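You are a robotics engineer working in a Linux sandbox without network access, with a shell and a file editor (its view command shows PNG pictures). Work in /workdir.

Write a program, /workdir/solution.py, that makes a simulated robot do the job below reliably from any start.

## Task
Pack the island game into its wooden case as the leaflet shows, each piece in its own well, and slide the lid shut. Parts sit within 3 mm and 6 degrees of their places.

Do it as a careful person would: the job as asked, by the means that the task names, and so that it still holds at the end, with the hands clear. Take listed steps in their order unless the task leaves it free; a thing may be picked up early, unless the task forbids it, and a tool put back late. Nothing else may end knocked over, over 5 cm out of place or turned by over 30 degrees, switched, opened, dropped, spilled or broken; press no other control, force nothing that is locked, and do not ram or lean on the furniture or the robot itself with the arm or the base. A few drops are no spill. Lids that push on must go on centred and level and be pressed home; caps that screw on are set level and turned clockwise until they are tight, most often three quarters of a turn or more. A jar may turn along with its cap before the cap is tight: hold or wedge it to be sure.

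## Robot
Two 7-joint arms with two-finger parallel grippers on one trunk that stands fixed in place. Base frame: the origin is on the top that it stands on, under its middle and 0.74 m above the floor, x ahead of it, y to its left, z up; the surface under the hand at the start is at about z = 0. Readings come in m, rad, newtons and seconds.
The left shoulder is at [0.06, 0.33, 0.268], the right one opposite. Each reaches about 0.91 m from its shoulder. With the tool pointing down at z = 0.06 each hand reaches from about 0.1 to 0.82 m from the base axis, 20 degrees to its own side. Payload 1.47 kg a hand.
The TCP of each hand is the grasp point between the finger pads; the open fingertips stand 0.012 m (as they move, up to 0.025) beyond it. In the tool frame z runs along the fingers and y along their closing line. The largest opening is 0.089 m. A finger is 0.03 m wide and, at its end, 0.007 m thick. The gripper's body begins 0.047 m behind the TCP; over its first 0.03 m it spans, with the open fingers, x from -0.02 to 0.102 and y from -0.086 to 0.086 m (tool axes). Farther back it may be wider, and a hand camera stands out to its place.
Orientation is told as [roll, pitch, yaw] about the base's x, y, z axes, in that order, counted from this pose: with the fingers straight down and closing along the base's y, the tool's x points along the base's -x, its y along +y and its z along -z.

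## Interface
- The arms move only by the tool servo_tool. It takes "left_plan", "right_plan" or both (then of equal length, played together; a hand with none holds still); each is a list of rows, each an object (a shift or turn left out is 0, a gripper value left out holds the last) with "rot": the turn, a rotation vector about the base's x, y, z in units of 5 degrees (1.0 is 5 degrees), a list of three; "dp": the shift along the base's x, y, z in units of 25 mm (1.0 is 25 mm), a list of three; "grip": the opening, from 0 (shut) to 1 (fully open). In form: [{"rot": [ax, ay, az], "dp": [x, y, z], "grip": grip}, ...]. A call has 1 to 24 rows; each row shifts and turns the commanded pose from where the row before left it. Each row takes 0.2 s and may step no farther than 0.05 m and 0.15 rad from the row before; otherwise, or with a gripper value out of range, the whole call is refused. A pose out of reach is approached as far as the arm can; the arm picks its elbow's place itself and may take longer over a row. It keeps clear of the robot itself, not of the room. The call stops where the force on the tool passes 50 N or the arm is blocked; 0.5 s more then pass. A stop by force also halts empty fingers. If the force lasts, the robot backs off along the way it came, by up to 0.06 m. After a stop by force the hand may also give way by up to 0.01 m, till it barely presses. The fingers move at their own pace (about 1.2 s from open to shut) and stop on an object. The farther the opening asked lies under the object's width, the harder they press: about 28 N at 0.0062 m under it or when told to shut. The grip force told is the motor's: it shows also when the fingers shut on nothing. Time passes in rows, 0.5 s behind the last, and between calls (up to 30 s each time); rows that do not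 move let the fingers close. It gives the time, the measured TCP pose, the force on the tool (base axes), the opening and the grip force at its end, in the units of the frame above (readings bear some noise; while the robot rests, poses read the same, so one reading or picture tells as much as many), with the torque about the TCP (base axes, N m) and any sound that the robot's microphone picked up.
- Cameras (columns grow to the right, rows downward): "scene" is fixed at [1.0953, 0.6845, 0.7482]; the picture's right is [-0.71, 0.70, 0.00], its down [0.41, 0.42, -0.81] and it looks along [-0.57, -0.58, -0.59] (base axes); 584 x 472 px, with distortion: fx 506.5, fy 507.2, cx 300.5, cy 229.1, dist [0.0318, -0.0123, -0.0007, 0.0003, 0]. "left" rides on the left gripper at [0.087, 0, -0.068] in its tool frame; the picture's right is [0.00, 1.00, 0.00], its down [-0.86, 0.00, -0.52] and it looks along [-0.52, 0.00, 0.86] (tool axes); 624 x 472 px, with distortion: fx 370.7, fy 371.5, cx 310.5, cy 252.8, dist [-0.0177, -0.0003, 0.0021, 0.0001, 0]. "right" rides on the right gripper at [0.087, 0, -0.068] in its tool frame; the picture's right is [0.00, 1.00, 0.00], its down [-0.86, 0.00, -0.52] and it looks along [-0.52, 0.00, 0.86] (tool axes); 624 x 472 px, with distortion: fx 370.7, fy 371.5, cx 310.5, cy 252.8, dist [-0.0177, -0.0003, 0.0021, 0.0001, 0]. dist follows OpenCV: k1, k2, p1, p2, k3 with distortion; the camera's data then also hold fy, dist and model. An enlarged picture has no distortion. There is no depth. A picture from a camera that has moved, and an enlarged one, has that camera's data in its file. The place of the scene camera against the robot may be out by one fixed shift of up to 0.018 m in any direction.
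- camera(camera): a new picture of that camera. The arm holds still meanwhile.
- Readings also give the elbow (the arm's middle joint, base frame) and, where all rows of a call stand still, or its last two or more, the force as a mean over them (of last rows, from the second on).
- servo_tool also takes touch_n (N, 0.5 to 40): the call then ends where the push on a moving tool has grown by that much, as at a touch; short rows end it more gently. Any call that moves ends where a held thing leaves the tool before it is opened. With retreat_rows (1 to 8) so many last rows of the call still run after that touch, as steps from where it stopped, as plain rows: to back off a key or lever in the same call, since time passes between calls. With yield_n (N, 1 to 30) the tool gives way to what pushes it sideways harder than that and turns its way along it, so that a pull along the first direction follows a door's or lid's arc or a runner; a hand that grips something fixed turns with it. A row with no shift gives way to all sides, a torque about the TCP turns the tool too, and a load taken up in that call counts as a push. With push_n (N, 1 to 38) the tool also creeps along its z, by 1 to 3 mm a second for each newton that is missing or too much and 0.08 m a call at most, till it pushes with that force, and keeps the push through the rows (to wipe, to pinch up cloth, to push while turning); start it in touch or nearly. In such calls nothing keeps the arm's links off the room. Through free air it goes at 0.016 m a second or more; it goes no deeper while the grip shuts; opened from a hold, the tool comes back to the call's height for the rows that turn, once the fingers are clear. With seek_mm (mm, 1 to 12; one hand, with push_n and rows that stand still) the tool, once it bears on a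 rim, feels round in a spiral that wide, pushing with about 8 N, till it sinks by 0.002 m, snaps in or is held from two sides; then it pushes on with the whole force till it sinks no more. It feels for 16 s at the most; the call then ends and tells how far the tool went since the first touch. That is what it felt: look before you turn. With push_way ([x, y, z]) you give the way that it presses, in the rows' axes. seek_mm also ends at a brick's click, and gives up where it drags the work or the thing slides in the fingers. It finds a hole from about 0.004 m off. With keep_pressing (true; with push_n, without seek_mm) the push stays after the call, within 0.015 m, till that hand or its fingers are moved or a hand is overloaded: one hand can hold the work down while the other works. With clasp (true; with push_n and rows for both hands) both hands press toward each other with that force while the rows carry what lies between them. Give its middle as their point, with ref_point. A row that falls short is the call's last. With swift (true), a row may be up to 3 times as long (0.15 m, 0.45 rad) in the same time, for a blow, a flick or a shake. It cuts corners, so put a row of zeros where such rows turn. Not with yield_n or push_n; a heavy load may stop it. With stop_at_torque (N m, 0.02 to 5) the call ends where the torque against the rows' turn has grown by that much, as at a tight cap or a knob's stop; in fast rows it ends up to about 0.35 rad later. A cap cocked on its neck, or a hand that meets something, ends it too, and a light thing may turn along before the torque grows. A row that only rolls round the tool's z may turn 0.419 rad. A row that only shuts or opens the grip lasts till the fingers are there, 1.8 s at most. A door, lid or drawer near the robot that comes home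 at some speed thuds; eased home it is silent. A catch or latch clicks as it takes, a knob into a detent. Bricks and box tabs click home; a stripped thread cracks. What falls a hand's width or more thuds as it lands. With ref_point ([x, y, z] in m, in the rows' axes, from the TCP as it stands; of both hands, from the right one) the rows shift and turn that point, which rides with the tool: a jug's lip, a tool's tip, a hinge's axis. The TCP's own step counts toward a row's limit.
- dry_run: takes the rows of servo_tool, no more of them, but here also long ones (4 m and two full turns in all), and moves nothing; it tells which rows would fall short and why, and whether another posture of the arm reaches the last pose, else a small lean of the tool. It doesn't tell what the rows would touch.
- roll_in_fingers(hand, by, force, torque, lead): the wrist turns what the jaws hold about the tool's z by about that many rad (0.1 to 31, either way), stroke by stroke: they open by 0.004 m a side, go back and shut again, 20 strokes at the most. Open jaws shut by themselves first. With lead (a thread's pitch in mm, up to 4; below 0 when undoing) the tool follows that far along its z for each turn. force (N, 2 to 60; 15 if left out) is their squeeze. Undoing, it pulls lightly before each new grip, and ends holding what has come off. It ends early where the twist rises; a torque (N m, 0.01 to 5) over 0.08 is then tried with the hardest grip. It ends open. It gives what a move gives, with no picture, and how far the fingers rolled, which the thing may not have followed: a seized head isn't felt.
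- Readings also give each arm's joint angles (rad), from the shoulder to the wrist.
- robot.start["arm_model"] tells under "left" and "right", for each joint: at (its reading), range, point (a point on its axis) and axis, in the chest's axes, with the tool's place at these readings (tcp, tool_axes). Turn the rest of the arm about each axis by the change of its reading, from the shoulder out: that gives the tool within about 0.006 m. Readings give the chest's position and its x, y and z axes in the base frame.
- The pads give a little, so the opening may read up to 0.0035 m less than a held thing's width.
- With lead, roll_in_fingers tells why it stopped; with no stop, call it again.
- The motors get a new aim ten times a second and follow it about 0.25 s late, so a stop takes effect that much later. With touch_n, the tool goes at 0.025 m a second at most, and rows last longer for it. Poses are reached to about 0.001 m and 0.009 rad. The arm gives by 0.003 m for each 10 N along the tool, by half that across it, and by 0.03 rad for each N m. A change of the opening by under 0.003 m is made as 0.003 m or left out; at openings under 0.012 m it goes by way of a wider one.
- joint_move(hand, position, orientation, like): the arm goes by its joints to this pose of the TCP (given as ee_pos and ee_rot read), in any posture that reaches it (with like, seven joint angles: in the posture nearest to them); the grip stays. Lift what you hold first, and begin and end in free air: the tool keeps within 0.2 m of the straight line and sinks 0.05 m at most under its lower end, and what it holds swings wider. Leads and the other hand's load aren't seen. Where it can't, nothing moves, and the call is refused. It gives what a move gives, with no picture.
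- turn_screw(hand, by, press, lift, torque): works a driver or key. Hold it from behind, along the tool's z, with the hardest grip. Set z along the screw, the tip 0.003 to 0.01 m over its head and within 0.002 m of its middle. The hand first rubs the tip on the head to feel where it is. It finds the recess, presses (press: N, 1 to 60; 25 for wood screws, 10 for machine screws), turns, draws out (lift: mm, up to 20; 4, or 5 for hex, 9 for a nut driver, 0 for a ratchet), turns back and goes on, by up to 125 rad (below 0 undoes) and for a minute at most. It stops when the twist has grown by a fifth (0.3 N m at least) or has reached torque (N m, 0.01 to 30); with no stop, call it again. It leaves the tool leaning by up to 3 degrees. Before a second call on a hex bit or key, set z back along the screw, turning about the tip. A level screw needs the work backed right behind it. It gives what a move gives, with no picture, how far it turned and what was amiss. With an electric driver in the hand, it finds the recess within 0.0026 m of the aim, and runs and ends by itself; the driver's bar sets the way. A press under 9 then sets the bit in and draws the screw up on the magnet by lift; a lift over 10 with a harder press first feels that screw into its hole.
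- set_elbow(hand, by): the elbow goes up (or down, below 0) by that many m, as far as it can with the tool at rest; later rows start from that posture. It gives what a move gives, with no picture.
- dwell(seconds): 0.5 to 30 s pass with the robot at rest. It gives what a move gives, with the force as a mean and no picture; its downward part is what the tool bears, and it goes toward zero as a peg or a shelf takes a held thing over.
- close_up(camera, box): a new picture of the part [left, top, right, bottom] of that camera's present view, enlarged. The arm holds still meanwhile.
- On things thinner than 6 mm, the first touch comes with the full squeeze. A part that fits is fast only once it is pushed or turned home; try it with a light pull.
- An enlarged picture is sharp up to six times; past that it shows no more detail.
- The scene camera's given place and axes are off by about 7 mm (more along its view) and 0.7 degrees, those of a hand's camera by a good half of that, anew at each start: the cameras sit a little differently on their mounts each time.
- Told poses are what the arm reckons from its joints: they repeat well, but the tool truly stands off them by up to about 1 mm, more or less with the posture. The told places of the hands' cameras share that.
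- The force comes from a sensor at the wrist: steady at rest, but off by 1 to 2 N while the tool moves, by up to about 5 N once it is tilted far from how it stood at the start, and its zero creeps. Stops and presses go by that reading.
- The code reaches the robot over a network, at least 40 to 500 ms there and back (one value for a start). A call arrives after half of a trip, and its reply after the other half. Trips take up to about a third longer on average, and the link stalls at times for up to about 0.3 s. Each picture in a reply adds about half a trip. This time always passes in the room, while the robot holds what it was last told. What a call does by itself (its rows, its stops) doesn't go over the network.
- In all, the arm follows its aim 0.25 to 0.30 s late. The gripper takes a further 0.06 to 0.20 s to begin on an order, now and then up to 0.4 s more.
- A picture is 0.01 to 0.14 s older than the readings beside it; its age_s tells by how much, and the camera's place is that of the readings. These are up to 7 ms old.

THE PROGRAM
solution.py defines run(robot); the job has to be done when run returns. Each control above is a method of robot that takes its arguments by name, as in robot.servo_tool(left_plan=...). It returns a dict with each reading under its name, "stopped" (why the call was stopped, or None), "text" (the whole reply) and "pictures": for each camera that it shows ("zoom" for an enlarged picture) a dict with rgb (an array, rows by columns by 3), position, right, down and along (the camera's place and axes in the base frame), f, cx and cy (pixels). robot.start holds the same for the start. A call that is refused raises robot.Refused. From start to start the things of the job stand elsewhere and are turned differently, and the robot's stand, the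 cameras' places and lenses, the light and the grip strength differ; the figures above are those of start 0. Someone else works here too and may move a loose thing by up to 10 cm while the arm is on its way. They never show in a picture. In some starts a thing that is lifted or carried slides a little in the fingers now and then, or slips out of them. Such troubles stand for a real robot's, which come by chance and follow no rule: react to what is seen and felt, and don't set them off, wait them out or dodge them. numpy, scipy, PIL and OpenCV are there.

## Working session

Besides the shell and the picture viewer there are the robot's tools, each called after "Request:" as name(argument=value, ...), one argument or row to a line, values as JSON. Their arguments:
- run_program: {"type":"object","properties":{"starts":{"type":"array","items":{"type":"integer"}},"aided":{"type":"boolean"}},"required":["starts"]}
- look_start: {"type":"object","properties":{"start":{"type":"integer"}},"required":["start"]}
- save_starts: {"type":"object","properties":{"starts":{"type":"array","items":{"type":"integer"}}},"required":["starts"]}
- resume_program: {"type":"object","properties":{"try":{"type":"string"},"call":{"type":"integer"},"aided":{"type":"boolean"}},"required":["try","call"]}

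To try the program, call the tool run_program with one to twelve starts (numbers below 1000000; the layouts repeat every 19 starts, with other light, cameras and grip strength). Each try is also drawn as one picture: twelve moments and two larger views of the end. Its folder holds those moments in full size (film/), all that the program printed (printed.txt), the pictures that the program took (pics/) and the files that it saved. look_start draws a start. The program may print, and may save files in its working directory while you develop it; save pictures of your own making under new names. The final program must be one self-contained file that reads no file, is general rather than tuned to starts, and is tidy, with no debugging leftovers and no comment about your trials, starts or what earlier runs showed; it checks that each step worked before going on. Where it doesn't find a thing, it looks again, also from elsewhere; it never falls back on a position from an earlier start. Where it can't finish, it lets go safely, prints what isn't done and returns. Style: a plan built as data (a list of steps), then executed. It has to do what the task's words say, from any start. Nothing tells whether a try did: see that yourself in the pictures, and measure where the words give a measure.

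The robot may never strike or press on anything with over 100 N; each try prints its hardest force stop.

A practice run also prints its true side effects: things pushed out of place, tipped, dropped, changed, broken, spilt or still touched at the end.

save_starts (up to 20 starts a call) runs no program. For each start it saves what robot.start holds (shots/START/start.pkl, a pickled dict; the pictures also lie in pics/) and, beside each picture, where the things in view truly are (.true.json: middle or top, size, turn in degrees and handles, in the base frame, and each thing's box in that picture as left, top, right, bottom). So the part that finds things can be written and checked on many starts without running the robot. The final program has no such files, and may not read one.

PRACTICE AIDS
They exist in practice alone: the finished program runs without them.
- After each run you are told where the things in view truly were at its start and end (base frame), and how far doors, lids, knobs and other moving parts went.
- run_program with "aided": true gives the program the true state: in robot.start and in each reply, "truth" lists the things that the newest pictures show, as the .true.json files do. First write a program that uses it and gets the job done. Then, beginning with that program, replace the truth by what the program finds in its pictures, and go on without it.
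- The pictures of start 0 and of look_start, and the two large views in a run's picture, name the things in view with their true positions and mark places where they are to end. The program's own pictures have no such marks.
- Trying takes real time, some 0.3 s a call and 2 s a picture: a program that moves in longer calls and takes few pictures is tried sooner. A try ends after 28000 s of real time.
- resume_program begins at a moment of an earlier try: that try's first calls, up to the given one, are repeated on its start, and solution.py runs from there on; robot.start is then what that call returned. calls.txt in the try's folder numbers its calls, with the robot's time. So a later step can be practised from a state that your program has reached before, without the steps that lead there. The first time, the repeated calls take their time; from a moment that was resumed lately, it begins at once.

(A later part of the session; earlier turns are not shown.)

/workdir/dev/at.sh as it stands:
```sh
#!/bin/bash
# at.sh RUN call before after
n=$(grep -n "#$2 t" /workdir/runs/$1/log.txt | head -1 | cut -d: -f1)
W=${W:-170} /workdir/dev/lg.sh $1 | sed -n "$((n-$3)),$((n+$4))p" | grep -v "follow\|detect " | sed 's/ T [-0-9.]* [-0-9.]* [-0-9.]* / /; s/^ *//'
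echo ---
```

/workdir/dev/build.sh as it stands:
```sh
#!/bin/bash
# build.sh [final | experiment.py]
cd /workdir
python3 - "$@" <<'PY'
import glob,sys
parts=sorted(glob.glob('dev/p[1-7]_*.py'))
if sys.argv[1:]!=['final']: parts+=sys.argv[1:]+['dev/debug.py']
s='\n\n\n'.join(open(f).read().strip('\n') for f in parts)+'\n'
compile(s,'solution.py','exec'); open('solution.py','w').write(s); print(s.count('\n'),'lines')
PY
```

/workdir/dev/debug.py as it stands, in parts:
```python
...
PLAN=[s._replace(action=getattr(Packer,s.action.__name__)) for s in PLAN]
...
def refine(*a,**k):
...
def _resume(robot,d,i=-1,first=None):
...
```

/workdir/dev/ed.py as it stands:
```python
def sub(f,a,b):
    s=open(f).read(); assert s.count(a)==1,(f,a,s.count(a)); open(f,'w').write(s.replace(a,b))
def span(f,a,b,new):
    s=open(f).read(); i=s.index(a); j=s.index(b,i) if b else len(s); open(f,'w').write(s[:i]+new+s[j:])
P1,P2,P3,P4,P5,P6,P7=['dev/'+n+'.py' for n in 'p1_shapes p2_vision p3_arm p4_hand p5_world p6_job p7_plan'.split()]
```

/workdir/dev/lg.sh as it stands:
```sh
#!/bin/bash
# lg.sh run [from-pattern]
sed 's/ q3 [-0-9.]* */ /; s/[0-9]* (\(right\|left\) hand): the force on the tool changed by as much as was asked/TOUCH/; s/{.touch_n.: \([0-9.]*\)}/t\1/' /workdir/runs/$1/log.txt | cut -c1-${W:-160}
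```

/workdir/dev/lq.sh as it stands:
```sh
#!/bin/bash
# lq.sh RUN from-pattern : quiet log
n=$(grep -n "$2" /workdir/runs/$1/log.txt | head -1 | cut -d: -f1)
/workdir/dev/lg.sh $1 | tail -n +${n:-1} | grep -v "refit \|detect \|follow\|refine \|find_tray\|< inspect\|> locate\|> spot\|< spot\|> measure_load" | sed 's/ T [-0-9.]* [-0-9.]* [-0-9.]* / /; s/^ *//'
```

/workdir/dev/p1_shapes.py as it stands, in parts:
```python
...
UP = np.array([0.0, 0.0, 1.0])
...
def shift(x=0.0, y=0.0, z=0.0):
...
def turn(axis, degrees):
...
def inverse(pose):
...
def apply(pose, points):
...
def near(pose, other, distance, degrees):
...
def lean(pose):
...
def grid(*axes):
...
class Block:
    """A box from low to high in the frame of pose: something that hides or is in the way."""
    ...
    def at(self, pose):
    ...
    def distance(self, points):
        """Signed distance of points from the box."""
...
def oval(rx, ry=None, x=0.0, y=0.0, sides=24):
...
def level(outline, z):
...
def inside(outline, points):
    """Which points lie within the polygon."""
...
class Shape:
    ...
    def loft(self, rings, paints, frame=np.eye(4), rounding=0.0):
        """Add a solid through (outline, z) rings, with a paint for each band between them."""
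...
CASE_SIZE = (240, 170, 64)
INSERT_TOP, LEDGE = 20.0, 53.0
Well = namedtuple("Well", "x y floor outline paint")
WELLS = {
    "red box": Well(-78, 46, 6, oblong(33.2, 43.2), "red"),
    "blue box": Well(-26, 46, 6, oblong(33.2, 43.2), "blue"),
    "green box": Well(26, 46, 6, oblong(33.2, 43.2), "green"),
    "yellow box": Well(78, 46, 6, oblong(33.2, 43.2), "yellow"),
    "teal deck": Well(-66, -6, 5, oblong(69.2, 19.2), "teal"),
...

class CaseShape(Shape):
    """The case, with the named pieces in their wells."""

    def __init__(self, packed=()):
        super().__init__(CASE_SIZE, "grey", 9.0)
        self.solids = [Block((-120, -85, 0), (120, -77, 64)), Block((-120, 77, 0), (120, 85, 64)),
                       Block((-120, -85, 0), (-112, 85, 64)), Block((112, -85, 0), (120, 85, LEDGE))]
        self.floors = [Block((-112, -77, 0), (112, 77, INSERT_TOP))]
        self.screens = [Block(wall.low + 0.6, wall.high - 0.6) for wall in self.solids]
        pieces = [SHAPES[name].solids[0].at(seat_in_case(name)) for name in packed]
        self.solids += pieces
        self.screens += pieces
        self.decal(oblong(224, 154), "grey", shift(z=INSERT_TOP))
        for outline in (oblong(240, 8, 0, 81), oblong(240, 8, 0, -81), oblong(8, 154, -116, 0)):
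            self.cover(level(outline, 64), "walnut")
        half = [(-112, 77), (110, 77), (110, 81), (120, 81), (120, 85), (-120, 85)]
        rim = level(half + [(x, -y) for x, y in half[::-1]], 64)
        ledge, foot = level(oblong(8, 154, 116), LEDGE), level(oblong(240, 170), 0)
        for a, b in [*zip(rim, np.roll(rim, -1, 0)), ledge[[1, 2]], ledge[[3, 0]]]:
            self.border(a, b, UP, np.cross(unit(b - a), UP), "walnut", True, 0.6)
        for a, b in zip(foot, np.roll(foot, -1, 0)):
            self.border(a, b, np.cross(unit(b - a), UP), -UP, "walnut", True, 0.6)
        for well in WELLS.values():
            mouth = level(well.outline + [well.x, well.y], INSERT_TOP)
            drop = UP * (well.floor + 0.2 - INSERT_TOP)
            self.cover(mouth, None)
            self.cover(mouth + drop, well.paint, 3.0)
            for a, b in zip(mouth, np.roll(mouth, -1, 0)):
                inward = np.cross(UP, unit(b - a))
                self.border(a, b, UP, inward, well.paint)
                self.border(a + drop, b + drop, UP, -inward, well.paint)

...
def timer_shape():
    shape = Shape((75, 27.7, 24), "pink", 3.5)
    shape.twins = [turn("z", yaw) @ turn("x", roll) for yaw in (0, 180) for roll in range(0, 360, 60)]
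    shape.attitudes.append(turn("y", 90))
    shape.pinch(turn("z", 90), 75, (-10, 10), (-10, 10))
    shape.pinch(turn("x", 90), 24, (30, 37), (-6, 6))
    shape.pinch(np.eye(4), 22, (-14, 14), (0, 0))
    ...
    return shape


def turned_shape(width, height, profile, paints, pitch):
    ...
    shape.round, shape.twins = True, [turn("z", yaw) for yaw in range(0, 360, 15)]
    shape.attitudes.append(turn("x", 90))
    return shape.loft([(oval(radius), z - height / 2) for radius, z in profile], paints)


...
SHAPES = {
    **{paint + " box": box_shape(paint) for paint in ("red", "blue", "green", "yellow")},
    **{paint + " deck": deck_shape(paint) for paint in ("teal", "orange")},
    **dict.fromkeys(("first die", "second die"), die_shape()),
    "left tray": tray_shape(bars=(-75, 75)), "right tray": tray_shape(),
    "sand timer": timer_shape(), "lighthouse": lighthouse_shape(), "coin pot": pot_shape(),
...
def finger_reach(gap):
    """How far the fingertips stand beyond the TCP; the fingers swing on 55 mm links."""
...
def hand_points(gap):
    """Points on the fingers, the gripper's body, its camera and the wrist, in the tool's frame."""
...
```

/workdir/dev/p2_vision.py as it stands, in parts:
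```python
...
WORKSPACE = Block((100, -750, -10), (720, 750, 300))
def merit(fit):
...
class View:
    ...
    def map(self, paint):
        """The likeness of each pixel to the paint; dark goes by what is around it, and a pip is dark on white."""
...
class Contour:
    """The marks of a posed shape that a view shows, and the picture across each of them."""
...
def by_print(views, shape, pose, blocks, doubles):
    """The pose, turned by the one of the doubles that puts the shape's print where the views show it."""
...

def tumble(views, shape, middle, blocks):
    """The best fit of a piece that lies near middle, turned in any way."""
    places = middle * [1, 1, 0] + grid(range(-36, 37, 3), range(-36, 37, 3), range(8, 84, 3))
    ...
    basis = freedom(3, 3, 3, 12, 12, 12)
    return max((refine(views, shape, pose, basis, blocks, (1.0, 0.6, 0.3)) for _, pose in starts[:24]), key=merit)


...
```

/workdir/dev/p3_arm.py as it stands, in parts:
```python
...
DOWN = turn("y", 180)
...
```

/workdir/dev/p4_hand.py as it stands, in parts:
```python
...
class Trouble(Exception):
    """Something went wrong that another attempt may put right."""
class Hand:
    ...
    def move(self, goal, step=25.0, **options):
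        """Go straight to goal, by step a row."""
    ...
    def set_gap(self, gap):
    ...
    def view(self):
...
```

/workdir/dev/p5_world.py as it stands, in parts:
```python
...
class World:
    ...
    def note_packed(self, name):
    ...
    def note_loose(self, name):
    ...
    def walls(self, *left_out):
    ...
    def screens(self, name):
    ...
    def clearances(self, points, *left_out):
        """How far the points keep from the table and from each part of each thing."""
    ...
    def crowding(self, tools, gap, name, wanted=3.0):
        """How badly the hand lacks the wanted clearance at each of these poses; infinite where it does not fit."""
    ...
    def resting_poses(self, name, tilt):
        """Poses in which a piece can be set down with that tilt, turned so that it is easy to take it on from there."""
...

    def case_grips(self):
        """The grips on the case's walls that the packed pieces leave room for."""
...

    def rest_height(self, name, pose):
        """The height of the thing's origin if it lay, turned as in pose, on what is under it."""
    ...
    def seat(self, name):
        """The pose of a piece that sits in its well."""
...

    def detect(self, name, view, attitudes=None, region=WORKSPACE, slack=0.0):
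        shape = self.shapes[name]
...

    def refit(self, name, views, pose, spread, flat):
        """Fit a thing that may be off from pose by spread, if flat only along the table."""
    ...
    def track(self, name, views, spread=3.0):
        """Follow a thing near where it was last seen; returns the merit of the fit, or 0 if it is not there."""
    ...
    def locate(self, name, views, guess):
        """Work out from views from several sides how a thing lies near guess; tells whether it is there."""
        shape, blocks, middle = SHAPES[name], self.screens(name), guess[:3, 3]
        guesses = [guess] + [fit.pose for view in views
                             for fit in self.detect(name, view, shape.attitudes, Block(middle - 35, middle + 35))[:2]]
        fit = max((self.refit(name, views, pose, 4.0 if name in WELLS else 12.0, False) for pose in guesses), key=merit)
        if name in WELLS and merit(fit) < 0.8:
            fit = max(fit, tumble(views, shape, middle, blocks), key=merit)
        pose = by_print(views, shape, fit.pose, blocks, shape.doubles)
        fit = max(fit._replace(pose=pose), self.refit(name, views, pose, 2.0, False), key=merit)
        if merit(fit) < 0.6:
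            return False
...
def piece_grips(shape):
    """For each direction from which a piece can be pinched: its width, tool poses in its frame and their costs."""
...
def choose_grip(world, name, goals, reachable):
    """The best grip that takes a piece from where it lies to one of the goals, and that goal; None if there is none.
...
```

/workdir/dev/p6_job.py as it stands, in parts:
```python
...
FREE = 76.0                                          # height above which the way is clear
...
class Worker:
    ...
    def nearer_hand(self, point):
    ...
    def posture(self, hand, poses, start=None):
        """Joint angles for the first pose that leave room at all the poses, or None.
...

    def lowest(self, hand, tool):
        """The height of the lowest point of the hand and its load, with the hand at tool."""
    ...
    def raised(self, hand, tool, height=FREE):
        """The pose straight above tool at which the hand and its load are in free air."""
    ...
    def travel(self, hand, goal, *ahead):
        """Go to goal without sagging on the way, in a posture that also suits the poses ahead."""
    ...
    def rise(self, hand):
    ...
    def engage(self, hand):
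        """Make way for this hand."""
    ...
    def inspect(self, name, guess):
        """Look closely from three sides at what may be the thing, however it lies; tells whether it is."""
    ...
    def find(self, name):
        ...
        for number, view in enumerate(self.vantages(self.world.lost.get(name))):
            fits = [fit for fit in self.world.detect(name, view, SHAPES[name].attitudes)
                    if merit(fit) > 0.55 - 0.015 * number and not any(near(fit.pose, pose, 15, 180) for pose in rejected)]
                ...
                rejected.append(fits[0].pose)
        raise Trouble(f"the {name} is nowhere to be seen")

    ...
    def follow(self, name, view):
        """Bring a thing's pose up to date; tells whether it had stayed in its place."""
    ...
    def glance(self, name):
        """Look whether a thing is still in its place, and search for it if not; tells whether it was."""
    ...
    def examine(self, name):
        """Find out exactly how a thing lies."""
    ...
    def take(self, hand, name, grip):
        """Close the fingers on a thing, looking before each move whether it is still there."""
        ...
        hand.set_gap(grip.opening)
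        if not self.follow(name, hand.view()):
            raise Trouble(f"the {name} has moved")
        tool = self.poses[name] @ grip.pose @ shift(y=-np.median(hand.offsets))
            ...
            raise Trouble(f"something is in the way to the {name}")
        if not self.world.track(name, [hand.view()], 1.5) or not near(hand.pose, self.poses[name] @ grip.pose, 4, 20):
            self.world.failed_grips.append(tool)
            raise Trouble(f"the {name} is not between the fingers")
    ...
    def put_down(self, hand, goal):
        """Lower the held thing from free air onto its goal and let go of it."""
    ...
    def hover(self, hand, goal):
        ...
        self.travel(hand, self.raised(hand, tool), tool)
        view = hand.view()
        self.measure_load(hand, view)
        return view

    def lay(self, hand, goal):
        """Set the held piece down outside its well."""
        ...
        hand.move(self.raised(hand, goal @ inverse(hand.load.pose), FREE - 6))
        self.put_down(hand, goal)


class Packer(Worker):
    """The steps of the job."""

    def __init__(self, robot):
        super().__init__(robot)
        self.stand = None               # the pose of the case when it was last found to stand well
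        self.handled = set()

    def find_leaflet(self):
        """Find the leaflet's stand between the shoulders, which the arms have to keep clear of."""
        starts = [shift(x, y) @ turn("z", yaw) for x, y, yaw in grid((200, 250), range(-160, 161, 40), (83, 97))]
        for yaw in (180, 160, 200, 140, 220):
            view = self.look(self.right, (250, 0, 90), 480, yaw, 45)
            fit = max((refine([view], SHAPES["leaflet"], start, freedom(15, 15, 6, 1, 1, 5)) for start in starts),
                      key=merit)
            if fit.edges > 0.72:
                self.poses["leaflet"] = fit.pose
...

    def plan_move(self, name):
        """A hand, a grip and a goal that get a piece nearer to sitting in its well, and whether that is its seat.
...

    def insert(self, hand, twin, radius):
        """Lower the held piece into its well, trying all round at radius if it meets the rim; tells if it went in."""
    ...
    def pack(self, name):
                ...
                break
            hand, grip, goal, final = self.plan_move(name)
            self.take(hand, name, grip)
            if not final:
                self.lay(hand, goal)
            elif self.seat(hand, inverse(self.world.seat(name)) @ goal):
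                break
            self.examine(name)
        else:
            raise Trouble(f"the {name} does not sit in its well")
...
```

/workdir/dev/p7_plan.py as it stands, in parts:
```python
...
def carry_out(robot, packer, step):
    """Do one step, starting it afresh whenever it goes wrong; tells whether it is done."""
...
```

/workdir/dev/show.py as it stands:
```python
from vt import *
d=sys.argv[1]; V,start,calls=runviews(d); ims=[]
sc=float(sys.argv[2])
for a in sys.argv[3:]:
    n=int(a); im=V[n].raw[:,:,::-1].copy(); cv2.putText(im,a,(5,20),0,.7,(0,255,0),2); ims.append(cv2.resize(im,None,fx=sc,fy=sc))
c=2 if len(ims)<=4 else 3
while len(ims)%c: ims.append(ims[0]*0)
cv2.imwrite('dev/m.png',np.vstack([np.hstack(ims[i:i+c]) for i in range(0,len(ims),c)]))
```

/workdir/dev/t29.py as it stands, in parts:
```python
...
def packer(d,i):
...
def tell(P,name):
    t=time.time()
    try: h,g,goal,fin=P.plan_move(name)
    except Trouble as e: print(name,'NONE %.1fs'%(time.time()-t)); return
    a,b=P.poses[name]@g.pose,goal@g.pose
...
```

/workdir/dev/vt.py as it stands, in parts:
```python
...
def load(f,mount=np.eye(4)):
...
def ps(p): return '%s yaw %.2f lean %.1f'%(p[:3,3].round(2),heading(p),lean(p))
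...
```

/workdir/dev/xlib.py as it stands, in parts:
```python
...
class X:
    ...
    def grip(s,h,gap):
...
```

```bash
cd /workdir && cat > dev/t37.py <<'E'
from vt import *
start,calls=pickle.load(open('runs/%s/calls.pkl'%sys.argv[1],'rb')); n=sys.argv[2]; last=None
for i,(c,k,r,s) in enumerate(calls):
    if r and r.get('truth') and int(sys.argv[3])<=i<=int(sys.argv[4]):
        t=[(t['centre'],t['yaw'],t.get('tilt')) for t in r['truth'] if n in t['name']]
        if t and t!=last: print(i+1,t); last=t
E
python3 dev/t37.py 017_start23 pot 790 900; dev/at.sh 017_start35 516 12 3; dev/at.sh 017_start35 538 6 4;  dev/at.sh 017_start20 115 3 4; dev/at.sh 017_start20 209 2 3
```

```text
791 [([0.628, 0.376, 0.022], 97.0, 0)]
805 [([0.628, 0.375, 0.022], 97.0, 0)]
806 [([0.628, 0.375, 0.092], 97.0, 0)]
807 [([0.584, 0.242, 0.017], -120.0, 180)]
859 [([0.584, 0.243, 0.017], -120.0, 180)]
860 [([0.584, 0.242, 0.094], -120.0, 180)]
861 [([0.609, 0.372, 0.093], -114.0, 180)]
863 [([0.61, 0.373, 0.088], -114.0, 180)]
864 [([0.61, 0.374, 0.027], -114.0, 180)]
865 [([0.61, 0.374, 0.022], -114.0, 180)]
883 [([0.61, 0.375, 0.093], -114.0, 180)]
884 [([0.609, 0.374, 0.094], -120.0, 180)]
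886 [([0.609, 0.373, 0.087], -120.0, 180)]
887 [([0.61, 0.373, 0.027], -120.0, 180)]
888 [([0.61, 0.373, 0.022], -120.0, 180)]
find_tray => [(518.2 -313.7 0.0 y-1.0 l0.0) 1.024695]
> plan_move first die
choose_grip => [[(-4.5 0.0 25.5 y-0.0 l0.0) 20.00 23.50] (562.1 -2.4 22.8 y93.2 l0.0)]
< plan_move [right [(-4.5 0.0 25.5 y-0.0 l0.0) 20.00 23.50] (562.1 -2.4 22.8 y93.2 l0.0) True]
> take right first die [(-4.5 0.0 25.5 y-0.0 l0.0) 20.00 23.50]
#511 t1119 r j (596.0 -145.5 99.2 y130.0 l0.1) F -0.3 -0.2 0.5 g88.4/0 
#512 t1122 r s (595.7 -144.9 100.5 y130.1 l0.1) F -0.4 -0.4 0.6 g23.2/0 
refit first die [V513] (593.1 -141.4 10.0 y130.2 l0.0) 3.00 => (593.3 -141.4 10.0 y130.0 l0.0) e0.98 p0.97 s1.00 m0.97
#514 t1124 r s (596.5 -144.5 105.0 y130.1 l0.0) F -0.4 0.0 0.4 g23.2/0 
#515 t1127 r s (596.1 -144.8 55.6 y130.1 l0.0) F 0.0 -0.5 0.7 g23.2/0 t5 
#516 t1129 r s (596.0 -144.8 40.7 y130.1 l0.0) F -0.1 -0.3 0.5 g23.2/0 t4 TOUCH
Trying to put the first die into its well: something is in the way to the first die.
> let_go 
> pack first die
---
#534 t1173 r s (595.8 -145.0 100.4 y-49.9 l0.1) F -0.2 0.4 0.0 g23.6/0 
refit first die [V535] (593.1 -141.4 10.0 y129.9 l0.0) 3.00 => (593.3 -141.3 10.0 y130.0 l0.0) e0.99 p0.99 s0.38 m0.97
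#536 t1175 r s (595.8 -144.6 105.2 y-49.9 l0.1) F -0.1 -0.2 0.4 g23.6/0 
#537 t1178 r s (596.2 -145.1 55.6 y-49.9 l0.1) F 0.2 0.2 0.3 g23.6/0 t5 
#538 t1180 r s (596.1 -145.2 35.9 y-49.9 l0.1) F 0.1 -0.2 0.3 g23.6/0 t4 
refit first die [V539] (593.3 -141.3 10.0 y130.0 l0.0) 1.50 => (593.3 -141.3 10.0 y130.0 l0.0) e0.00 p0.00 s0.00 m0.00
Trying to put the first die into its well: the first die is not between the fingers.
> let_go 
> pack first die
---
#113 t244 r s (429.5 -385.4 101.6 y-91.4 l0.2) F -0.1 0.3 -0.1 g58.0/0 
#114 t246 r s (428.5 -385.7 59.8 y-91.5 l0.1) F -0.3 0.5 -0.1 g58.0/0 t5 
#115 t248 r s (429.3 -385.8 39.8 y-91.5 l0.1) F -0.2 0.3 0.2 g58.0/0 t4 
refit blue box [V116] (429.0 -385.9 23.0 y88.6 l0.0) 1.50 => (427.3 -385.2 23.0 y86.2 l0.0) e0.39 p0.41 s0.76 m0.40
Trying to put the blue box into its well: the blue box is not between the fingers.
> let_go 
> pack blue box
---
#207 t429 r s (447.5 -263.1 106.4 y179.7 l30.1) F 0.8 -0.9 0.6 g57.6/0 
#208 t432 r s (447.7 -262.8 58.3 y179.9 l30.1) F 0.9 -0.7 0.6 g57.6/0 t5 
#209 t433 r s (447.4 -262.8 38.1 y179.9 l30.1) F 0.8 -0.7 0.7 g57.6/0 t4 
refit green box [V210] (437.7 -262.9 21.0 y86.1 l90.0) 1.50 => (437.7 -262.9 21.0 y86.1 l90.0) e0.00 p0.00 s0.00 m0.00
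Trying to put the green box into its well: the green box is not between the fingers.
> let_go 
---
```

```bash
cd /workdir && cat > dev/t38.py <<'E'
from t29 import *
for d,n,i in (('017_start23','coin pot',850),('017_start23','coin pot',876),('017_start20','first die',672),('013_start10','lighthouse',-1),('017_start35','teal deck',230),('017_start31','teal deck',226),('017_start20','green box',200)):
    P,calls=packer(d,i); print(d,ps(P.poses[n]))
    for k in list(P.poses):
        if k in WELLS and P.poses[k][2,3]<6: del P.poses[k]
    for _ in range(4):
        r=tell(P,n)
        if not r or r[1]: break
        P.poses[n]=r[0]
E
python3 dev/t38.py
```

```text
017_start23 [584.35 242.03  16.  ] yaw 173.42 lean 180.0
coin pot left lay 180 w 30 46.0 rel [ 0.  0. -7.] pick y173 l0 place [610. 373.  39.] y-180 l0 0.4s
coin pot left lay 180 w 30 46.0 rel [ 0.  0. -7.] pick y-180 l0 place [610. 373.  39.] y-180 l0 0.2s
coin pot left lay 180 w 30 46.0 rel [ 0.  0. -7.] pick y-180 l0 place [610. 373.  39.] y-180 l0 0.2s
coin pot left lay 180 w 30 46.0 rel [ 0.  0. -7.] pick y-180 l0 place [610. 373.  39.] y-180 l0 0.2s
017_start23 [610.21 373.5   21.  ] yaw 7.37 lean 180.0
coin pot left lay 180 w 30 46.0 rel [ 0.  0. -7.] pick y-173 l0 place [610. 373.  39.] y-180 l0 0.2s
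coin pot left lay 180 w 30 46.0 rel [ 0.  0. -7.] pick y-180 l0 place [610. 373.  39.] y-180 l0 0.2s
coin pot left lay 180 w 30 46.0 rel [ 0.  0. -7.] pick y-180 l0 place [610. 373.  39.] y-180 l0 0.2s
coin pot left lay 180 w 30 46.0 rel [ 0.  0. -7.] pick y-180 l0 place [610. 373.  39.] y-180 l0 0.2s
017_start20 [595.65 -86.89  30.  ] yaw 88.02 lean 90.0
first die NONE 1.1s
013_start10 [531.2   87.84  23.71] yaw 77.98 lean 121.7
lighthouse NONE 0.3s
017_start35 [ 540.58 -253.81   14.  ] yaw 0.07 lean 90.0
teal deck right lay 0 w 68.0 76.0 rel [0. 0. 5.] pick y90 l45 place [ 469. -280.   44.] y90 l45 1.3s
teal deck right final w 18.0 34.0 rel [-0.   0.  -5.5] pick y180 l0 place [523. -71.  47.] y93 l0 0.2s
017_start31 [ 536.8  -255.75   14.  ] yaw -179.79 lean 90.0
teal deck right lay 90 w 44.0 60.0 rel [-0.  0. -7.] pick y-180 l0 place [ 536. -256.   30.] y-180 l0 2.1s
teal deck right lay 0 w 68.0 71.5 rel [-10.   -0.    0.5] pick y90 l45 place [ 557. -256.   34.] y180 l45 0.7s
teal deck right final w 18.0 34.0 rel [-0.   0.  -5.5] pick y90 l0 place [541. -73.  47.] y103 l0 0.2s
017_start20 [ 438.   -262.46   21.  ] yaw 0.00 lean 90.0
green box right lay 0 w 42.0 58.0 rel [-0. -0. -4.] pick y-180 l30 place [ 493. -391.   33.] y-150 l60 1.1s
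green box right final w 32.0 48.0 rel [ 0.   0.  -2.5] pick y120 l0 place [488.  25.  47.] y178 l0 0.1s
```

```bash
cd /workdir && cat > dev/t39.py <<'E'
from t29 import *
P,calls=packer('013_start10',-1); n='lighthouse'; W=P.world
T=inverse(P.poses['case'])@P.poses[n]; print(apply(T,[(0,0,-20.5),(0,0,0),(0,0,20.5)]).round(1))
print([t for t in open('runs/013_start10/printed.txt')][-3:])
best=[]
for tw in SHAPES[n].twins:
  for w,tools,c in piece_grips(SHAPES[n]):
    tl=P.poses[n]@tw@tools
    if tl[0][2,2]>-.4: continue
    for t,cc in zip(tl,c):
        pts=apply(t,hand_points(23))
        if pts[:,2].min()<17: continue
        cl=W.clearances(pts,*[k for k in P.poses if k!='case']); best.append((cl.min().round(1),cl.argmin(),cc,round(lean(t@DOWN)),(inverse(P.poses['case'])@t@shift(z=25))[:3,3].round().tolist()))
for b in sorted(best,reverse=True)[:8]: print(b)
E
python3 dev/t39.py
```

```text
[[ 95.7 -30.3  34.5]
 [ 91.8 -47.3  23.7]
 [ 88.  -64.3  12.9]]
['Trying to put the lighthouse into its well: there is no way to take the lighthouse.\n', 'Trying to put the lighthouse into its well: there is no way to take the lighthouse.\n', 'Not done: put the lighthouse into its well; put the coin pot into its well; put the first die into its well; put the second die into its well; see that all pieces sit in their wells; feed the lid into cpu 226\n']
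(np.float64(-3.2), np.int64(4), np.float64(4.5), 17, [93.0, -42.0, 23.0])
(np.float64(-3.2), np.int64(4), np.float64(4.5), 17, [93.0, -42.0, 23.0])
(np.float64(-3.2), np.int64(4), np.float64(4.5), 17, [93.0, -42.0, 23.0])
(np.float64(-3.2), np.int64(4), np.float64(4.5), 17, [93.0, -42.0, 23.0])
(np.float64(-3.4), np.int64(4), np.float64(6.75), 29, [90.0, -50.0, 28.0])
(np.float64(-3.4), np.int64(4), np.float64(6.75), 29, [90.0, -50.0, 28.0])
(np.float64(-3.4), np.int64(4), np.float64(6.75), 29, [90.0, -50.0, 28.0])
(np.float64(-3.4), np.int64(4), np.float64(6.75), 29, [90.0, -50.0, 28.0])
```

```bash
cd /workdir && python3 - <<'E'
exec(open('dev/ed.py').read())
sub(P1,'''    shape.attitudes.append(turn("x", 90))
    return shape.loft([(oval(radius)''','''    shape.attitudes.append(turn("y", 90))
    return shape.loft([(oval(radius)''')
# fits that could not be
sub(P2,'''def tumble(views, shape, middle, blocks):
    """The best fit of a piece that lies near middle, turned in any way."""''','''def tumble(views, shape, middle, blocks):
    """Fits of a piece that lies near middle, turned in any way."""''')
sub(P2,'''    return max((refine(views, shape, pose, basis, blocks, (1.0, 0.6, 0.3)) for _, pose in starts[:24]), key=merit)''',
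'''    return [refine(views, shape, pose, basis, blocks, (1.0, 0.6, 0.3)) for _, pose in starts[:24]]''')
span(P5,'    def detect(self, name, view','    def refit(','''    def is_sunk(self, name, pose):
        """Whether a piece at that pose would reach into the table or the insert, as the floor of a well can suggest."""
        points = apply(pose, SHAPES[name].marks["at"]) + 4 * UP
        if "case" in self.poses and in_insert(apply(inverse(self.poses["case"]), points)).mean() > 0.12:
            return not near(pose, self.seat(name), 3, 180)
        return points[:, 2].min() < 0

    def is_in_sight(self, name, view):
        """Whether the view would show enough of a thing to tell if it is still there."""
        contour = Contour(view, self.shapes[name], self.poses[name], self.screens(name))
        return len(contour.pixels) > (0.35 if name in WELLS else 0.0) * contour.possible

    def detect(self, name, view, attitudes=None, region=WORKSPACE, slack=0.0):
        """Fits of a thing, best first: lying in any of the attitudes, or without them upright and not in the case."""
        shape = self.shapes[name]
        return detect(view, shape, attitudes or shape.attitudes[:1], lambda pose: self.rest_height(name, pose),
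                      region, self.walls(name) if attitudes else self.screens(name), slack)

''')
span(P5,'        fit = max((self.refit(name, views, pose, 4.0','        pose = by_print(views, shape, fit.pose','''        fits = [self.refit(name, views, pose, 4.0 if name in WELLS else 12.0, False) for pose in guesses]
        if name in WELLS and max(map(worth, fits)) < 0.8:
            fits += tumble(views, shape, middle, blocks)
        fit = max(fits, key=worth)
''')
sub(P5,'''self.refit(name, views, pose, 2.0, False), key=merit)
        if merit(fit) < 0.6:''','''self.refit(name, views, pose, 2.0, False), key=worth)
        if worth(fit) < 0.6:''')
sub(P5,'''tells whether it is there."""
        shape, blocks, middle''','''tells whether it is there."""
        def worth(fit):
            return 0.0 if name in WELLS and self.is_sunk(name, fit.pose) else merit(fit)

        shape, blocks, middle''')
sub(P1,'''class CaseShape(Shape):''','''def over_a_well(points):
    return np.any([inside(well.outline + [well.x, well.y], points) for well in WELLS.values()], axis=0)


def in_insert(points):
    return (INSERT.distance(points) < 0) & ~over_a_well(points)


class CaseShape(Shape):''')
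sub(P1,'''INSERT_TOP, LEDGE = 20.0, 53.0
''','''INSERT_TOP, LEDGE = 20.0, 53.0
INSERT = Block((-112, -77, 0), (112, 77, INSERT_TOP))
''')
sub(P1,'self.floors = [Block((-112, -77, 0), (112, 77, INSERT_TOP))]','self.floors = [INSERT]')
sub(P1,'''        for well in WELLS.values():
            sunk[sunk] = ~inside(well.outline + [well.x, well.y], crossing[sunk])
''','''        sunk[sunk] = ~over_a_well(crossing[sunk])
''')
span(P6,'            fits = [fit for fit in self.world.detect(name, view, SHAPES[name].attitudes)','        raise Trouble(f"the {name} is nowhere','''            for fit in self.world.detect(name, view, SHAPES[name].attitudes):
                if merit(fit) > 0.55 - 0.02 * number and not any(near(fit.pose, pose, 25, 180) for pose in rejected):
                    if self.inspect(name, fit.pose):
                        return
                    rejected.append(fit.pose)
''')
sub(P6,'''        if not self.follow(name, hand.view()):
            raise Trouble(f"the {name} has moved")''','''        view = hand.view()
        if self.world.is_in_sight(name, view) and not self.follow(name, view):
            raise Trouble(f"the {name} has moved")''')
sub(P6,'''        if not self.world.track(name, [hand.view()], 1.5) or not near(hand.pose, self.poses[name] @ grip.pose, 4, 20):
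''','''        view = hand.view()
        if self.world.is_in_sight(name, view) and not (self.world.track(name, [view], 1.5)
                                                       and near(hand.pose, self.poses[name] @ grip.pose, 4, 20)):
''')
E
python3 dev/show.py runs/017_start20 1 116 210; grep -n "DROP\|FAULT" runs/017_start23/log.txt | head -2; dev/lg.sh 017_start23 | sed -n 205,222p | cut -c1-220
```

```text
192:FAULT blue box 5 10
936:FAULT yellow box 7 14
 < glance True
 > examine blue box
  > find blue box
   #86 t150 r j (444.3 -33.9 240.1 y-179.9 l19.3) F -0.1 0.1 -0.1 T -0.03 -0.02 0.01 g88.9/0 
   detect blue box V87 [(0.0 0.0 0.0 y0.0 l0.0) (0.0 0.0 0.0 y0.0 l90.0) (0.0 0.0 0.0 y0.0 l90.0) (0.0 0.0 0.0 y-180.0 l0.0)] => [(435.2 35.9 38.0 y90.2 l180.0)
   > inspect blue box (435.2 35.9 38.0 y-89.8 l0.0)
    #88 t156 r j (435.4 23.2 133.3 y89.8 l0.8) F 0.0 0.1 0.0 T -0.01 -0.01 0.0 g88.9/0 
    #90 t160 r j (435.2 49.4 133.3 y-90.1 l0.9) F -0.1 0.0 -0.3 T 0.01 -0.02 0.0 g88.9/0 
    #92 t163 r j (448.4 35.6 133.1 y-179.9 l0.7) F -0.1 0.3 0.2 T -0.04 -0.02 0.0 g88.9/0 
    > locate blue box [V89 V91 V93] (435.2 35.9 38.0 y-89.8 l0.0)
     detect blue box V89 [(0.0 0.0 0.0 y0.0 l0.0) (0.0 0.0 0.0 y0.0 l90.0) (0.0 0.0 0.0 y0.0 l90.0) (0.0 0.0 0.0 y-180.0 l0.0)] => [(429.3 9.2 36.0 y89.8 l90.0)
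     detect blue box V91 [(0.0 0.0 0.0 y0.0 l0.0) (0.0 0.0 0.0 y0.0 l90.0) (0.0 0.0 0.0 y0.0 l90.0) (0.0 0.0 0.0 y-180.0 l0.0)] => [(433.0 46.6 41.0 y90.0 l90.0
     detect blue box V93 [(0.0 0.0 0.0 y0.0 l0.0) (0.0 0.0 0.0 y0.0 l90.0) (0.0 0.0 0.0 y0.0 l90.0) (0.0 0.0 0.0 y-180.0 l0.0)] => [(445.7 40.9 36.0 y89.9 l90.0
     refit blue box [V89 V91 V93] (435.2 35.9 38.0 y-89.8 l0.0) 4.00 False => (432.8 37.5 33.6 y89.8 l171.8) e0.44 p0.46 s0.94 m0.45
     refit blue box [V89 V91 V93] (429.3 9.2 36.0 y89.8 l90.0) 4.00 False => (430.4 4.3 43.8 y86.1 l84.6) e0.41 p0.14 s1.00 m0.32
     refit blue box [V89 V91 V93] (435.0 3.3 41.0 y-0.2 l90.0) 4.00 False => (431.9 3.9 38.8 y0.0 l85.3) e0.42 p0.13 s0.85 m0.32
     refit blue box [V89 V91 V93] (433.0 46.6 41.0 y90.0 l90.0) 4.00 False => (434.5 37.9 38.0 y89.7 l86.4) e0.40 p0.39 s0.97 m0.40
     refit blue box [V89 V91 V93] (433.0 46.6 41.0 y-90.0 l90.0) 4.00 False => (435.8 42.0 34.1 y-92.1 l83.9) e0.39 p0.41 s1.00 m0.40
```

View /workdir/dev/m.png

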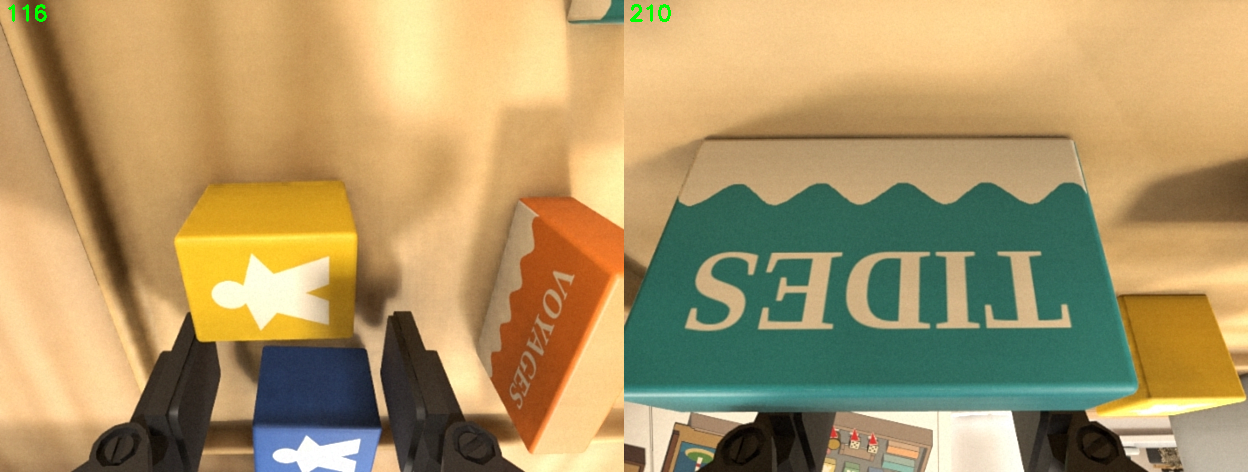

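```bash
cd /workdir && python3 - <<'E'
exec(open('dev/ed.py').read())
sub(P6,'for fit in self.world.detect(name, view, SHAPES[name].attitudes):','for fit in self.world.detect(name, view, SHAPES[name].attitudes)[:5]:')
span(P6,'    def plan_move(self, name):','    def insert(','''    def plan_move(self, name, seats):
        """A hand, a grip and a goal for a piece, and whether that is one of the seats; None if it cannot be taken.

        Where it cannot go straight to a seat, it goes to a tray: upright if possible, else on its side or upside down.
        """
        nearer = self.nearer_hand(self.poses[name][:3, 3])
        stages = [seats] + [self.world.resting_poses(name, tilt) for tilt in (0, 90, 180)]
        for goals, hand in itertools.product(stages, (nearer, self.other(nearer))):
            plan = choose_grip(self.world, name, goals, functools.partial(self.reaches, hand))
            if plan:
                return hand, *plan, goals is seats
        return None

    def make_room(self, name):
        """Set aside a neighbour that leaves no room to grip the piece, or else draw the piece into the open."""
        for neighbour in self.world.neighbours(name):
            packed = neighbour in self.world.packed
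            if packed:
                self.world.note_loose(neighbour)
            plan = self.plan_move(neighbour, [])
            if plan:
                hand, grip, goal, _ = plan
                self.handled.add(neighbour)
                self.take(hand, neighbour, grip)
                self.lay(hand, goal)
                return
            if packed:
                self.world.note_packed(neighbour)
        self.draw_out(name)

''')
sub(P6,'''            hand, grip, goal, final = self.plan_move(name)
            self.take(hand, name, grip)
            if not final:
                self.lay(hand, goal)
            elif self.seat(hand, inverse(self.world.seat(name)) @ goal):
                break
            self.examine(name)
''','''            plan = self.plan_move(name, [self.world.seat(name) @ twin for twin in SHAPES[name].twins])
            if plan is None:
                self.make_room(name)
            else:
                hand, grip, goal, final = plan
                self.take(hand, name, grip)
                if not final:
                    self.lay(hand, goal)
                elif self.seat(hand, inverse(self.world.seat(name)) @ goal):
                    break
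            self.examine(name)
''')
sub(P6,'''    def lowest(self, hand, tool):''','''    def reaches(self, hand, tool):
        return self.posture(hand, [shift(z=80) @ tool, tool]) is not None

    def lowest(self, hand, tool):''')
sub(P6,'''        self.put_down(hand, goal)


class Packer''','''        self.put_down(hand, goal)

    def draw_out(self, name):
        """Draw a piece a little way towards more room, with the closed fingers resting lightly on it."""
        hand, way = self.nearer_hand(self.poses[name][:3, 3]), self.world.way_into_the_open(name)
        tool = next((tool for tool in self.world.touches(name, way) if self.reaches(hand, tool)), None)
        if tool is None:
            raise Trouble(f"there is no way to take the {name}")
        self.engage(hand)
        self.travel(hand, self.raised(hand, tool, FREE + 12), tool)
        hand.set_gap(0)
        if hand.move(shift(z=6) @ tool, touch_n=4) is None:
            hand.move(shift(z=-4) @ tool, step=1, touch_n=2)
            hand.move(shift(*way) @ hand.pose, step=2, push_n=3)
        self.rise(hand)
        self.glance("case")


class Packer''')
sub(P5,'''    def case_grips(self):''','''    def neighbours(self, name):
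        """The pieces, loose or packed, that lie within a finger's width of this one, nearest first."""
        points = apply(self.poses[name], SHAPES[name].marks["at"])
        poses = {**self.poses, **{other: self.seat(other) for other in self.packed}}
        gaps = {other: SHAPES[other].solids[0].at(poses[other]).distance(points).min()
                for other in WELLS if other in poses and other != name}
        return sorted((other for other in gaps if gaps[other] < 20), key=gaps.get)

    def way_into_the_open(self, name):
        """The short level shift that takes a piece farthest from what is around it."""
        points, walls = apply(self.poses[name], SHAPES[name].marks["at"]), self.walls(name)
        return max(level(oval(20), 0), key=lambda way: sum(
            min(wall.distance(points + part * way).min() for wall in walls) for part in (0.3, 0.6, 1.0)))

    def touches(self, name, way):
        """Tool poses with the closed fingers on top of a piece and room to move that way, best first."""
        points = apply(self.poses[name], SHAPES[name].spots["at"])
        top = points[points[:, 2] > points[:, 2].max() - 2].mean(0)
        choices = grid(range(-90, 91, 15), (0, -15, 15), (0, -10, 10))
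        tools = np.array([shift(*top) @ turn("z", 180 + swing) @ turn("x", tilt) @ DOWN @ shift(x, 0, -finger_reach(0))
                          for swing, tilt, x in choices])
        costs = abs(choices) @ [0.02, 0.2, 0.3] + sum(self.crowding(shift(*part * way) @ tools, 0, name) for part in (0, 1))
        return [tools[number] for number in np.argsort(costs) if costs[number] < np.inf]

    def case_grips(self):''')
sub('dev/t29.py','''    try: h,g,goal,fin=P.plan_move(name)
    except Trouble as e: print''','''    try: h,g,goal,fin=P.plan_move(name,[P.world.seat(name)@t for t in SHAPES[name].twins])
    except TypeError as e: print''')
E
python3 dev/t38.py 2>&1 | head -14
cat > dev/e22.py <<'E'
def experiment(robot):
    P=_resume(robot,'013_start10',-1)
    for step in PLAN:
        if 'lighthouse' in step.aim: carry_out(robot,P,step)
E
dev/build.sh dev/e22.py; tail -3 runs/013_start10/calls.txt
```

```text
017_start23 [584.35 242.03  16.  ] yaw 173.42 lean 180.0
coin pot left lay 90 w 30 46.0 rel [-4.5 -0.  -4. ] pick y143 l30 place [597. 381.  34.] y150 l60 1.0s
coin pot left lay 0 w 30 46.0 rel [-0.  0. -1.] pick y150 l30 place [593. 383.  33.] y150 l60 1.6s
coin pot left final w 30 46.0 rel [ 4.5 -0.  -1. ] pick y-135 l0 place [524. 145.  49.] y-135 l0 0.3s
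017_start23 [610.21 373.5   21.  ] yaw 7.37 lean 180.0
coin pot left lay 90 w 30 46.0 rel [-0. -0. -1.] pick y-128 l45 place [596. 365.  37.] y-150 l45 0.7s
coin pot left lay 0 w 30 46.0 rel [ 0.  0. -1.] pick y-150 l30 place [600. 355.  33.] y-120 l60 1.7s
coin pot left final w 30 46.0 rel [ 4.5 -0.  -1. ] pick y-135 l0 place [524. 145.  49.] y-135 l0 0.3s
017_start20 [595.65 -86.89  30.  ] yaw 88.02 lean 90.0
first die NONE 1.1s
013_start10 [531.2   87.84  23.71] yaw 77.98 lean 121.7
lighthouse NONE 1.1s
017_start35 [ 540.58 -253.81   14.  ] yaw 0.07 lean 90.0
teal deck right lay 0 w 68.0 76.0 rel [0. 0. 5.] pick y90 l45 place [ 469. -280.   44.] y90 l45 1.3s
2151 lines
218 498.7 s camera
219 528.6 s joint_move
220 528.8 s camera
```

Request:
resume_program(
  try="013_start10",
  call=220,
)

```text
start 10: the program ran to its end; ended at 939 s after 210 calls; force stops 0; side effects: none; picture: runs/019_start10/film.png
truly, at the start (base frame, m): game case middle [0.506, -0.045, 0.032], turned -167.0 degrees; player box middle [0.43, -0.285, 0.023], turned 90.0 degrees; player box middle [0.43, -0.415, 0.023], turned 90.0 degrees; player box middle [0.43, -0.22, 0.023], turned 90.0 degrees; player box middle [0.43, -0.35, 0.023], turned 90.0 degrees; card deck middle [0.515, -0.26, 0.027], turned 90.0 degrees; card deck middle [0.515, -0.375, 0.027], turned 90.0 degrees; sand timer middle [0.6, -0.382, 0.017], turned -180.0 degrees; game die middle [0.6, -0.285, 0.015], turned 90.0 degrees; game die middle [0.607, 0.303, 0.015], turned 88.0 degrees; coin pot middle [0.604, 0.223, 0.022], turned 88.0 degrees; lighthouse pawn middle [0.6, -0.22, 0.026], turned 90.0 degrees; sliding lid middle [0.465, 0.309, 0.028], turned 88.0 degrees; island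 game tray middle [0.515, -0.315, 0.008], turned 90.0 degrees; island game tray middle [0.507, 0.307, 0.009], turned 88.0 degrees; island game leaflet middle [0.204, -0.025, 0.133], turned 94.0 degrees
truly, at the end (base frame, m): game case middle [0.483, -0.003, 0.032], turned 89.0 degrees; player box middle [0.435, -0.08, 0.025], turned 89.0 degrees; player box middle [0.436, -0.029, 0.025], turned 89.0 degrees; player box middle [0.437, 0.023, 0.025], turned 89.0 degrees; player box middle [0.438, 0.075, 0.025], turned 89.0 degrees; card deck middle [0.488, -0.07, 0.028], turned 89.0 degrees; card deck middle [0.528, -0.07, 0.028], turned 89.0 degrees; sand timer middle [0.463, -0.267, 0.017], turned 180.0 degrees; game die middle [0.6, -0.285, 0.015], turned 90.0 degrees; game die middle [0.607, 0.303, 0.015], turned 88.0 degrees; coin pot middle [0.604, 0.223, 0.022], turned 88.0 degrees; lighthouse pawn middle [0.487, 0.085, 0.03], turned 120.0 degrees; sliding lid middle [0.465, 0.309, 0.028], turned 88.0 degrees; island game tray middle [0.507, 0.307, 0.009], turned 88.0 degrees; island game tray middle [0.515, -0.315, 0.008], turned 90.0 degrees; island game leaflet middle [0.204, -0.025, 0.133], turned 94.0 degrees
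the lighthouse does not sit in its well. cpu 42
```

```bash
cd /workdir && dev/lq.sh 019_start10 make_room | grep -v "^#.* j \|inspect\|examine\|survey\|choose_grip" | cut -c1-130 | head -70; grep -n "2.00 False" runs/019_start10/log.txt | sed 's/.*=> //'
```

```text
> make_room lighthouse
> draw_out lighthouse
#3 t534 l s (518.8 89.4 100.3 y-179.9 l0.2) F 0.3 -0.2 -0.1 g0.0/15 
#4 t536 l s (519.1 89.1 71.4 y-179.9 l0.2) F 0.4 -0.1 0.0 g0.0/15 t4 
#5 t539 l s (519.6 88.9 66.3 y-179.9 l0.2) F 0.3 0.1 0.4 g0.0/15 t2 TOUCH
#6 t542 l s (500.1 79.2 64.0 y180.0 l0.1) F -1.1 -0.3 2.1 g0.0/16 {'push_n': 3} 
#7 t543 l s (500.9 79.6 100.3 y-179.9 l0.2) F 0.2 0.2 -0.3 g0.0/16 
> glance case
#10 t551 r s (506.3 -3.9 179.8 y-179.8 l11.3) F 0.0 0.8 0.1 g88.9/0 
< glance True
#14 t559 l s (531.0 73.5 118.2 y90.0 l0.8) F 0.3 0.0 -0.1 g88.9/0 
< locate True
> plan_move lighthouse [(487.1 85.9 29.3 y89.2 l0.0) (487.1 85.9 29.3 y104.2 l0.0) (487.1 85.9 29.3 y119.2 l0.0) (487.1 85.9 29.3 
> make_room lighthouse
> draw_out lighthouse
#21 t573 l s (518.8 87.1 100.1 y-180.0 l0.3) F 0.4 0.3 -0.2 g0.0/16 
#22 t575 l s (518.8 87.1 70.8 y-180.0 l0.3) F 0.3 -0.1 -0.2 g0.0/16 t4 
#23 t578 l s (519.5 86.6 66.6 y-180.0 l0.3) F 0.4 -0.1 0.2 g0.0/16 t2 TOUCH
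#24 t580 l s (498.4 81.7 64.4 y-179.9 l0.1) F 0.3 0.2 -0.3 g0.0/16 {'push_n': 3} 
#25 t582 l s (498.9 82.0 100.5 y-179.9 l0.1) F 0.3 -0.1 -0.3 g0.0/17 
> glance case
< glance True
#31 t595 l s (529.7 72.5 118.2 y90.0 l0.8) F 0.3 0.1 0.0 g88.5/0 
< locate True
> plan_move lighthouse [(487.1 86.0 29.3 y89.1 l0.0) (487.1 86.0 29.3 y104.1 l0.0) (487.1 86.0 29.3 y119.1 l0.0) (487.1 86.0 29.3 
> make_room lighthouse
> draw_out lighthouse
#38 t608 l s (518.7 85.5 100.1 y-179.9 l0.2) F 0.3 0.0 -0.2 g0.0/10 
#39 t610 l s (518.9 85.8 71.2 y-179.9 l0.3) F 0.2 0.1 0.2 g0.0/11 t4 
#40 t612 l s (518.9 85.9 66.4 y-179.9 l0.3) F 0.4 -0.2 0.3 g0.0/11 t2 TOUCH
#41 t615 l s (498.7 80.2 64.5 y180.0 l0.3) F 0.0 0.1 -0.1 g0.0/11 {'push_n': 3} 
#42 t616 l s (499.1 80.2 100.6 y-179.9 l0.2) F 0.3 0.1 -0.3 g0.0/11 
> glance case
< glance True
#48 t630 l s (530.2 72.5 117.4 y90.1 l0.9) F 0.4 0.0 0.0 g88.5/0 
< locate True
> plan_move lighthouse [(486.9 85.8 29.3 y89.2 l0.0) (486.9 85.8 29.3 y104.2 l0.0) (486.9 85.8 29.3 y119.2 l0.0) (486.9 85.8 29.3 
> make_room lighthouse
> draw_out lighthouse
#55 t644 l s (518.8 86.0 100.1 y-179.9 l0.2) F 0.3 0.3 0.0 g0.0/16 
#56 t646 l s (518.4 86.2 71.2 y-179.9 l0.2) F 0.5 0.1 0.0 g0.0/16 t4 
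#57 t648 l s (518.9 85.8 66.6 y-179.9 l0.2) F 0.3 0.2 0.5 g0.0/16 t2 TOUCH
#58 t651 l s (498.6 80.9 64.0 y-179.9 l0.2) F 0.5 0.1 0.0 g0.0/16 {'push_n': 3} 
#59 t652 l s (499.0 80.6 101.5 y-179.9 l0.3) F 0.2 0.0 -0.1 g0.0/16 
> glance case
< glance True
#65 t665 l s (529.3 73.1 118.3 y90.2 l0.9) F 0.4 0.0 0.1 g88.9/0 
< locate True
> plan_move lighthouse [(486.6 85.7 29.3 y89.2 l0.0) (486.6 85.7 29.3 y104.2 l0.0) (486.6 85.7 29.3 y119.2 l0.0) (486.6 85.7 29.3 
> make_room lighthouse
> draw_out lighthouse
#72 t679 l s (518.7 86.0 99.8 y-180.0 l0.2) F 0.2 0.0 -0.2 g0.0/16 
#73 t681 l s (518.2 86.1 70.7 y-180.0 l0.2) F 0.3 0.1 -0.1 g0.0/16 t4 
#74 t683 l s (519.2 85.8 66.4 y-180.0 l0.2) F 0.1 -0.2 0.5 g0.0/16 t2 TOUCH
#75 t686 l s (498.1 80.4 64.4 y-180.0 l0.2) F 0.4 0.0 0.1 g0.0/16 {'push_n': 3} 
#76 t687 l s (498.7 80.6 101.1 y180.0 l0.3) F 0.1 0.1 -0.3 g0.0/16 
> glance case
< glance True
#82 t701 l s (529.6 72.8 117.3 y90.2 l0.8) F 0.5 0.4 -0.1 g88.9/0 
< locate True
Trying to put the lighthouse into its well: the lighthouse does not sit in its well.
> let_go 
> pack lighthouse
> arrange_case 
> glance case
< glance True
< locate True
> take_stock lighthouse
> plan_move lighthouse [(487.1 85.8 29.3 y89.2 l0.0) (487.1 85.8 29.3 y104.2 l0.0) (487.1 85.8 29.3 y119.2 l0.0) (487.1 85.8 29.3 
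> make_room lighthouse
(529.7 86.2 23.1 y82.9 l125.3) e0.81 p0.97 s0.75 m0.87
(529.9 85.7 23.0 y86.3 l125.7) e0.81 p0.99 s0.72 m0.87
(529.5 86.0 23.0 y87.7 l126.2) e0.76 p0.98 s0.72 m0.83
(529.6 86.5 22.9 y92.4 l126.3) e0.83 p0.98 s0.72 m0.88
(529.7 85.5 23.0 y92.0 l125.7) e0.78 p0.97 s0.74 m0.84
(529.6 85.5 23.1 y-173.3 l125.6) e0.81 p0.98 s0.73 m0.87
(529.8 85.5 23.3 y-175.2 l125.3) e0.81 p0.98 s0.73 m0.87
(530.4 81.2 22.7 y-157.4 l122.5) e0.83 p0.99 s0.73 m0.88
(599.3 363.4 13.7 y-100.2 l93.1) e0.82 p0.90 s1.00 m0.85
(599.5 361.9 25.3 y-81.5 l0.2) e0.79 p0.77 s1.00 m0.78
```

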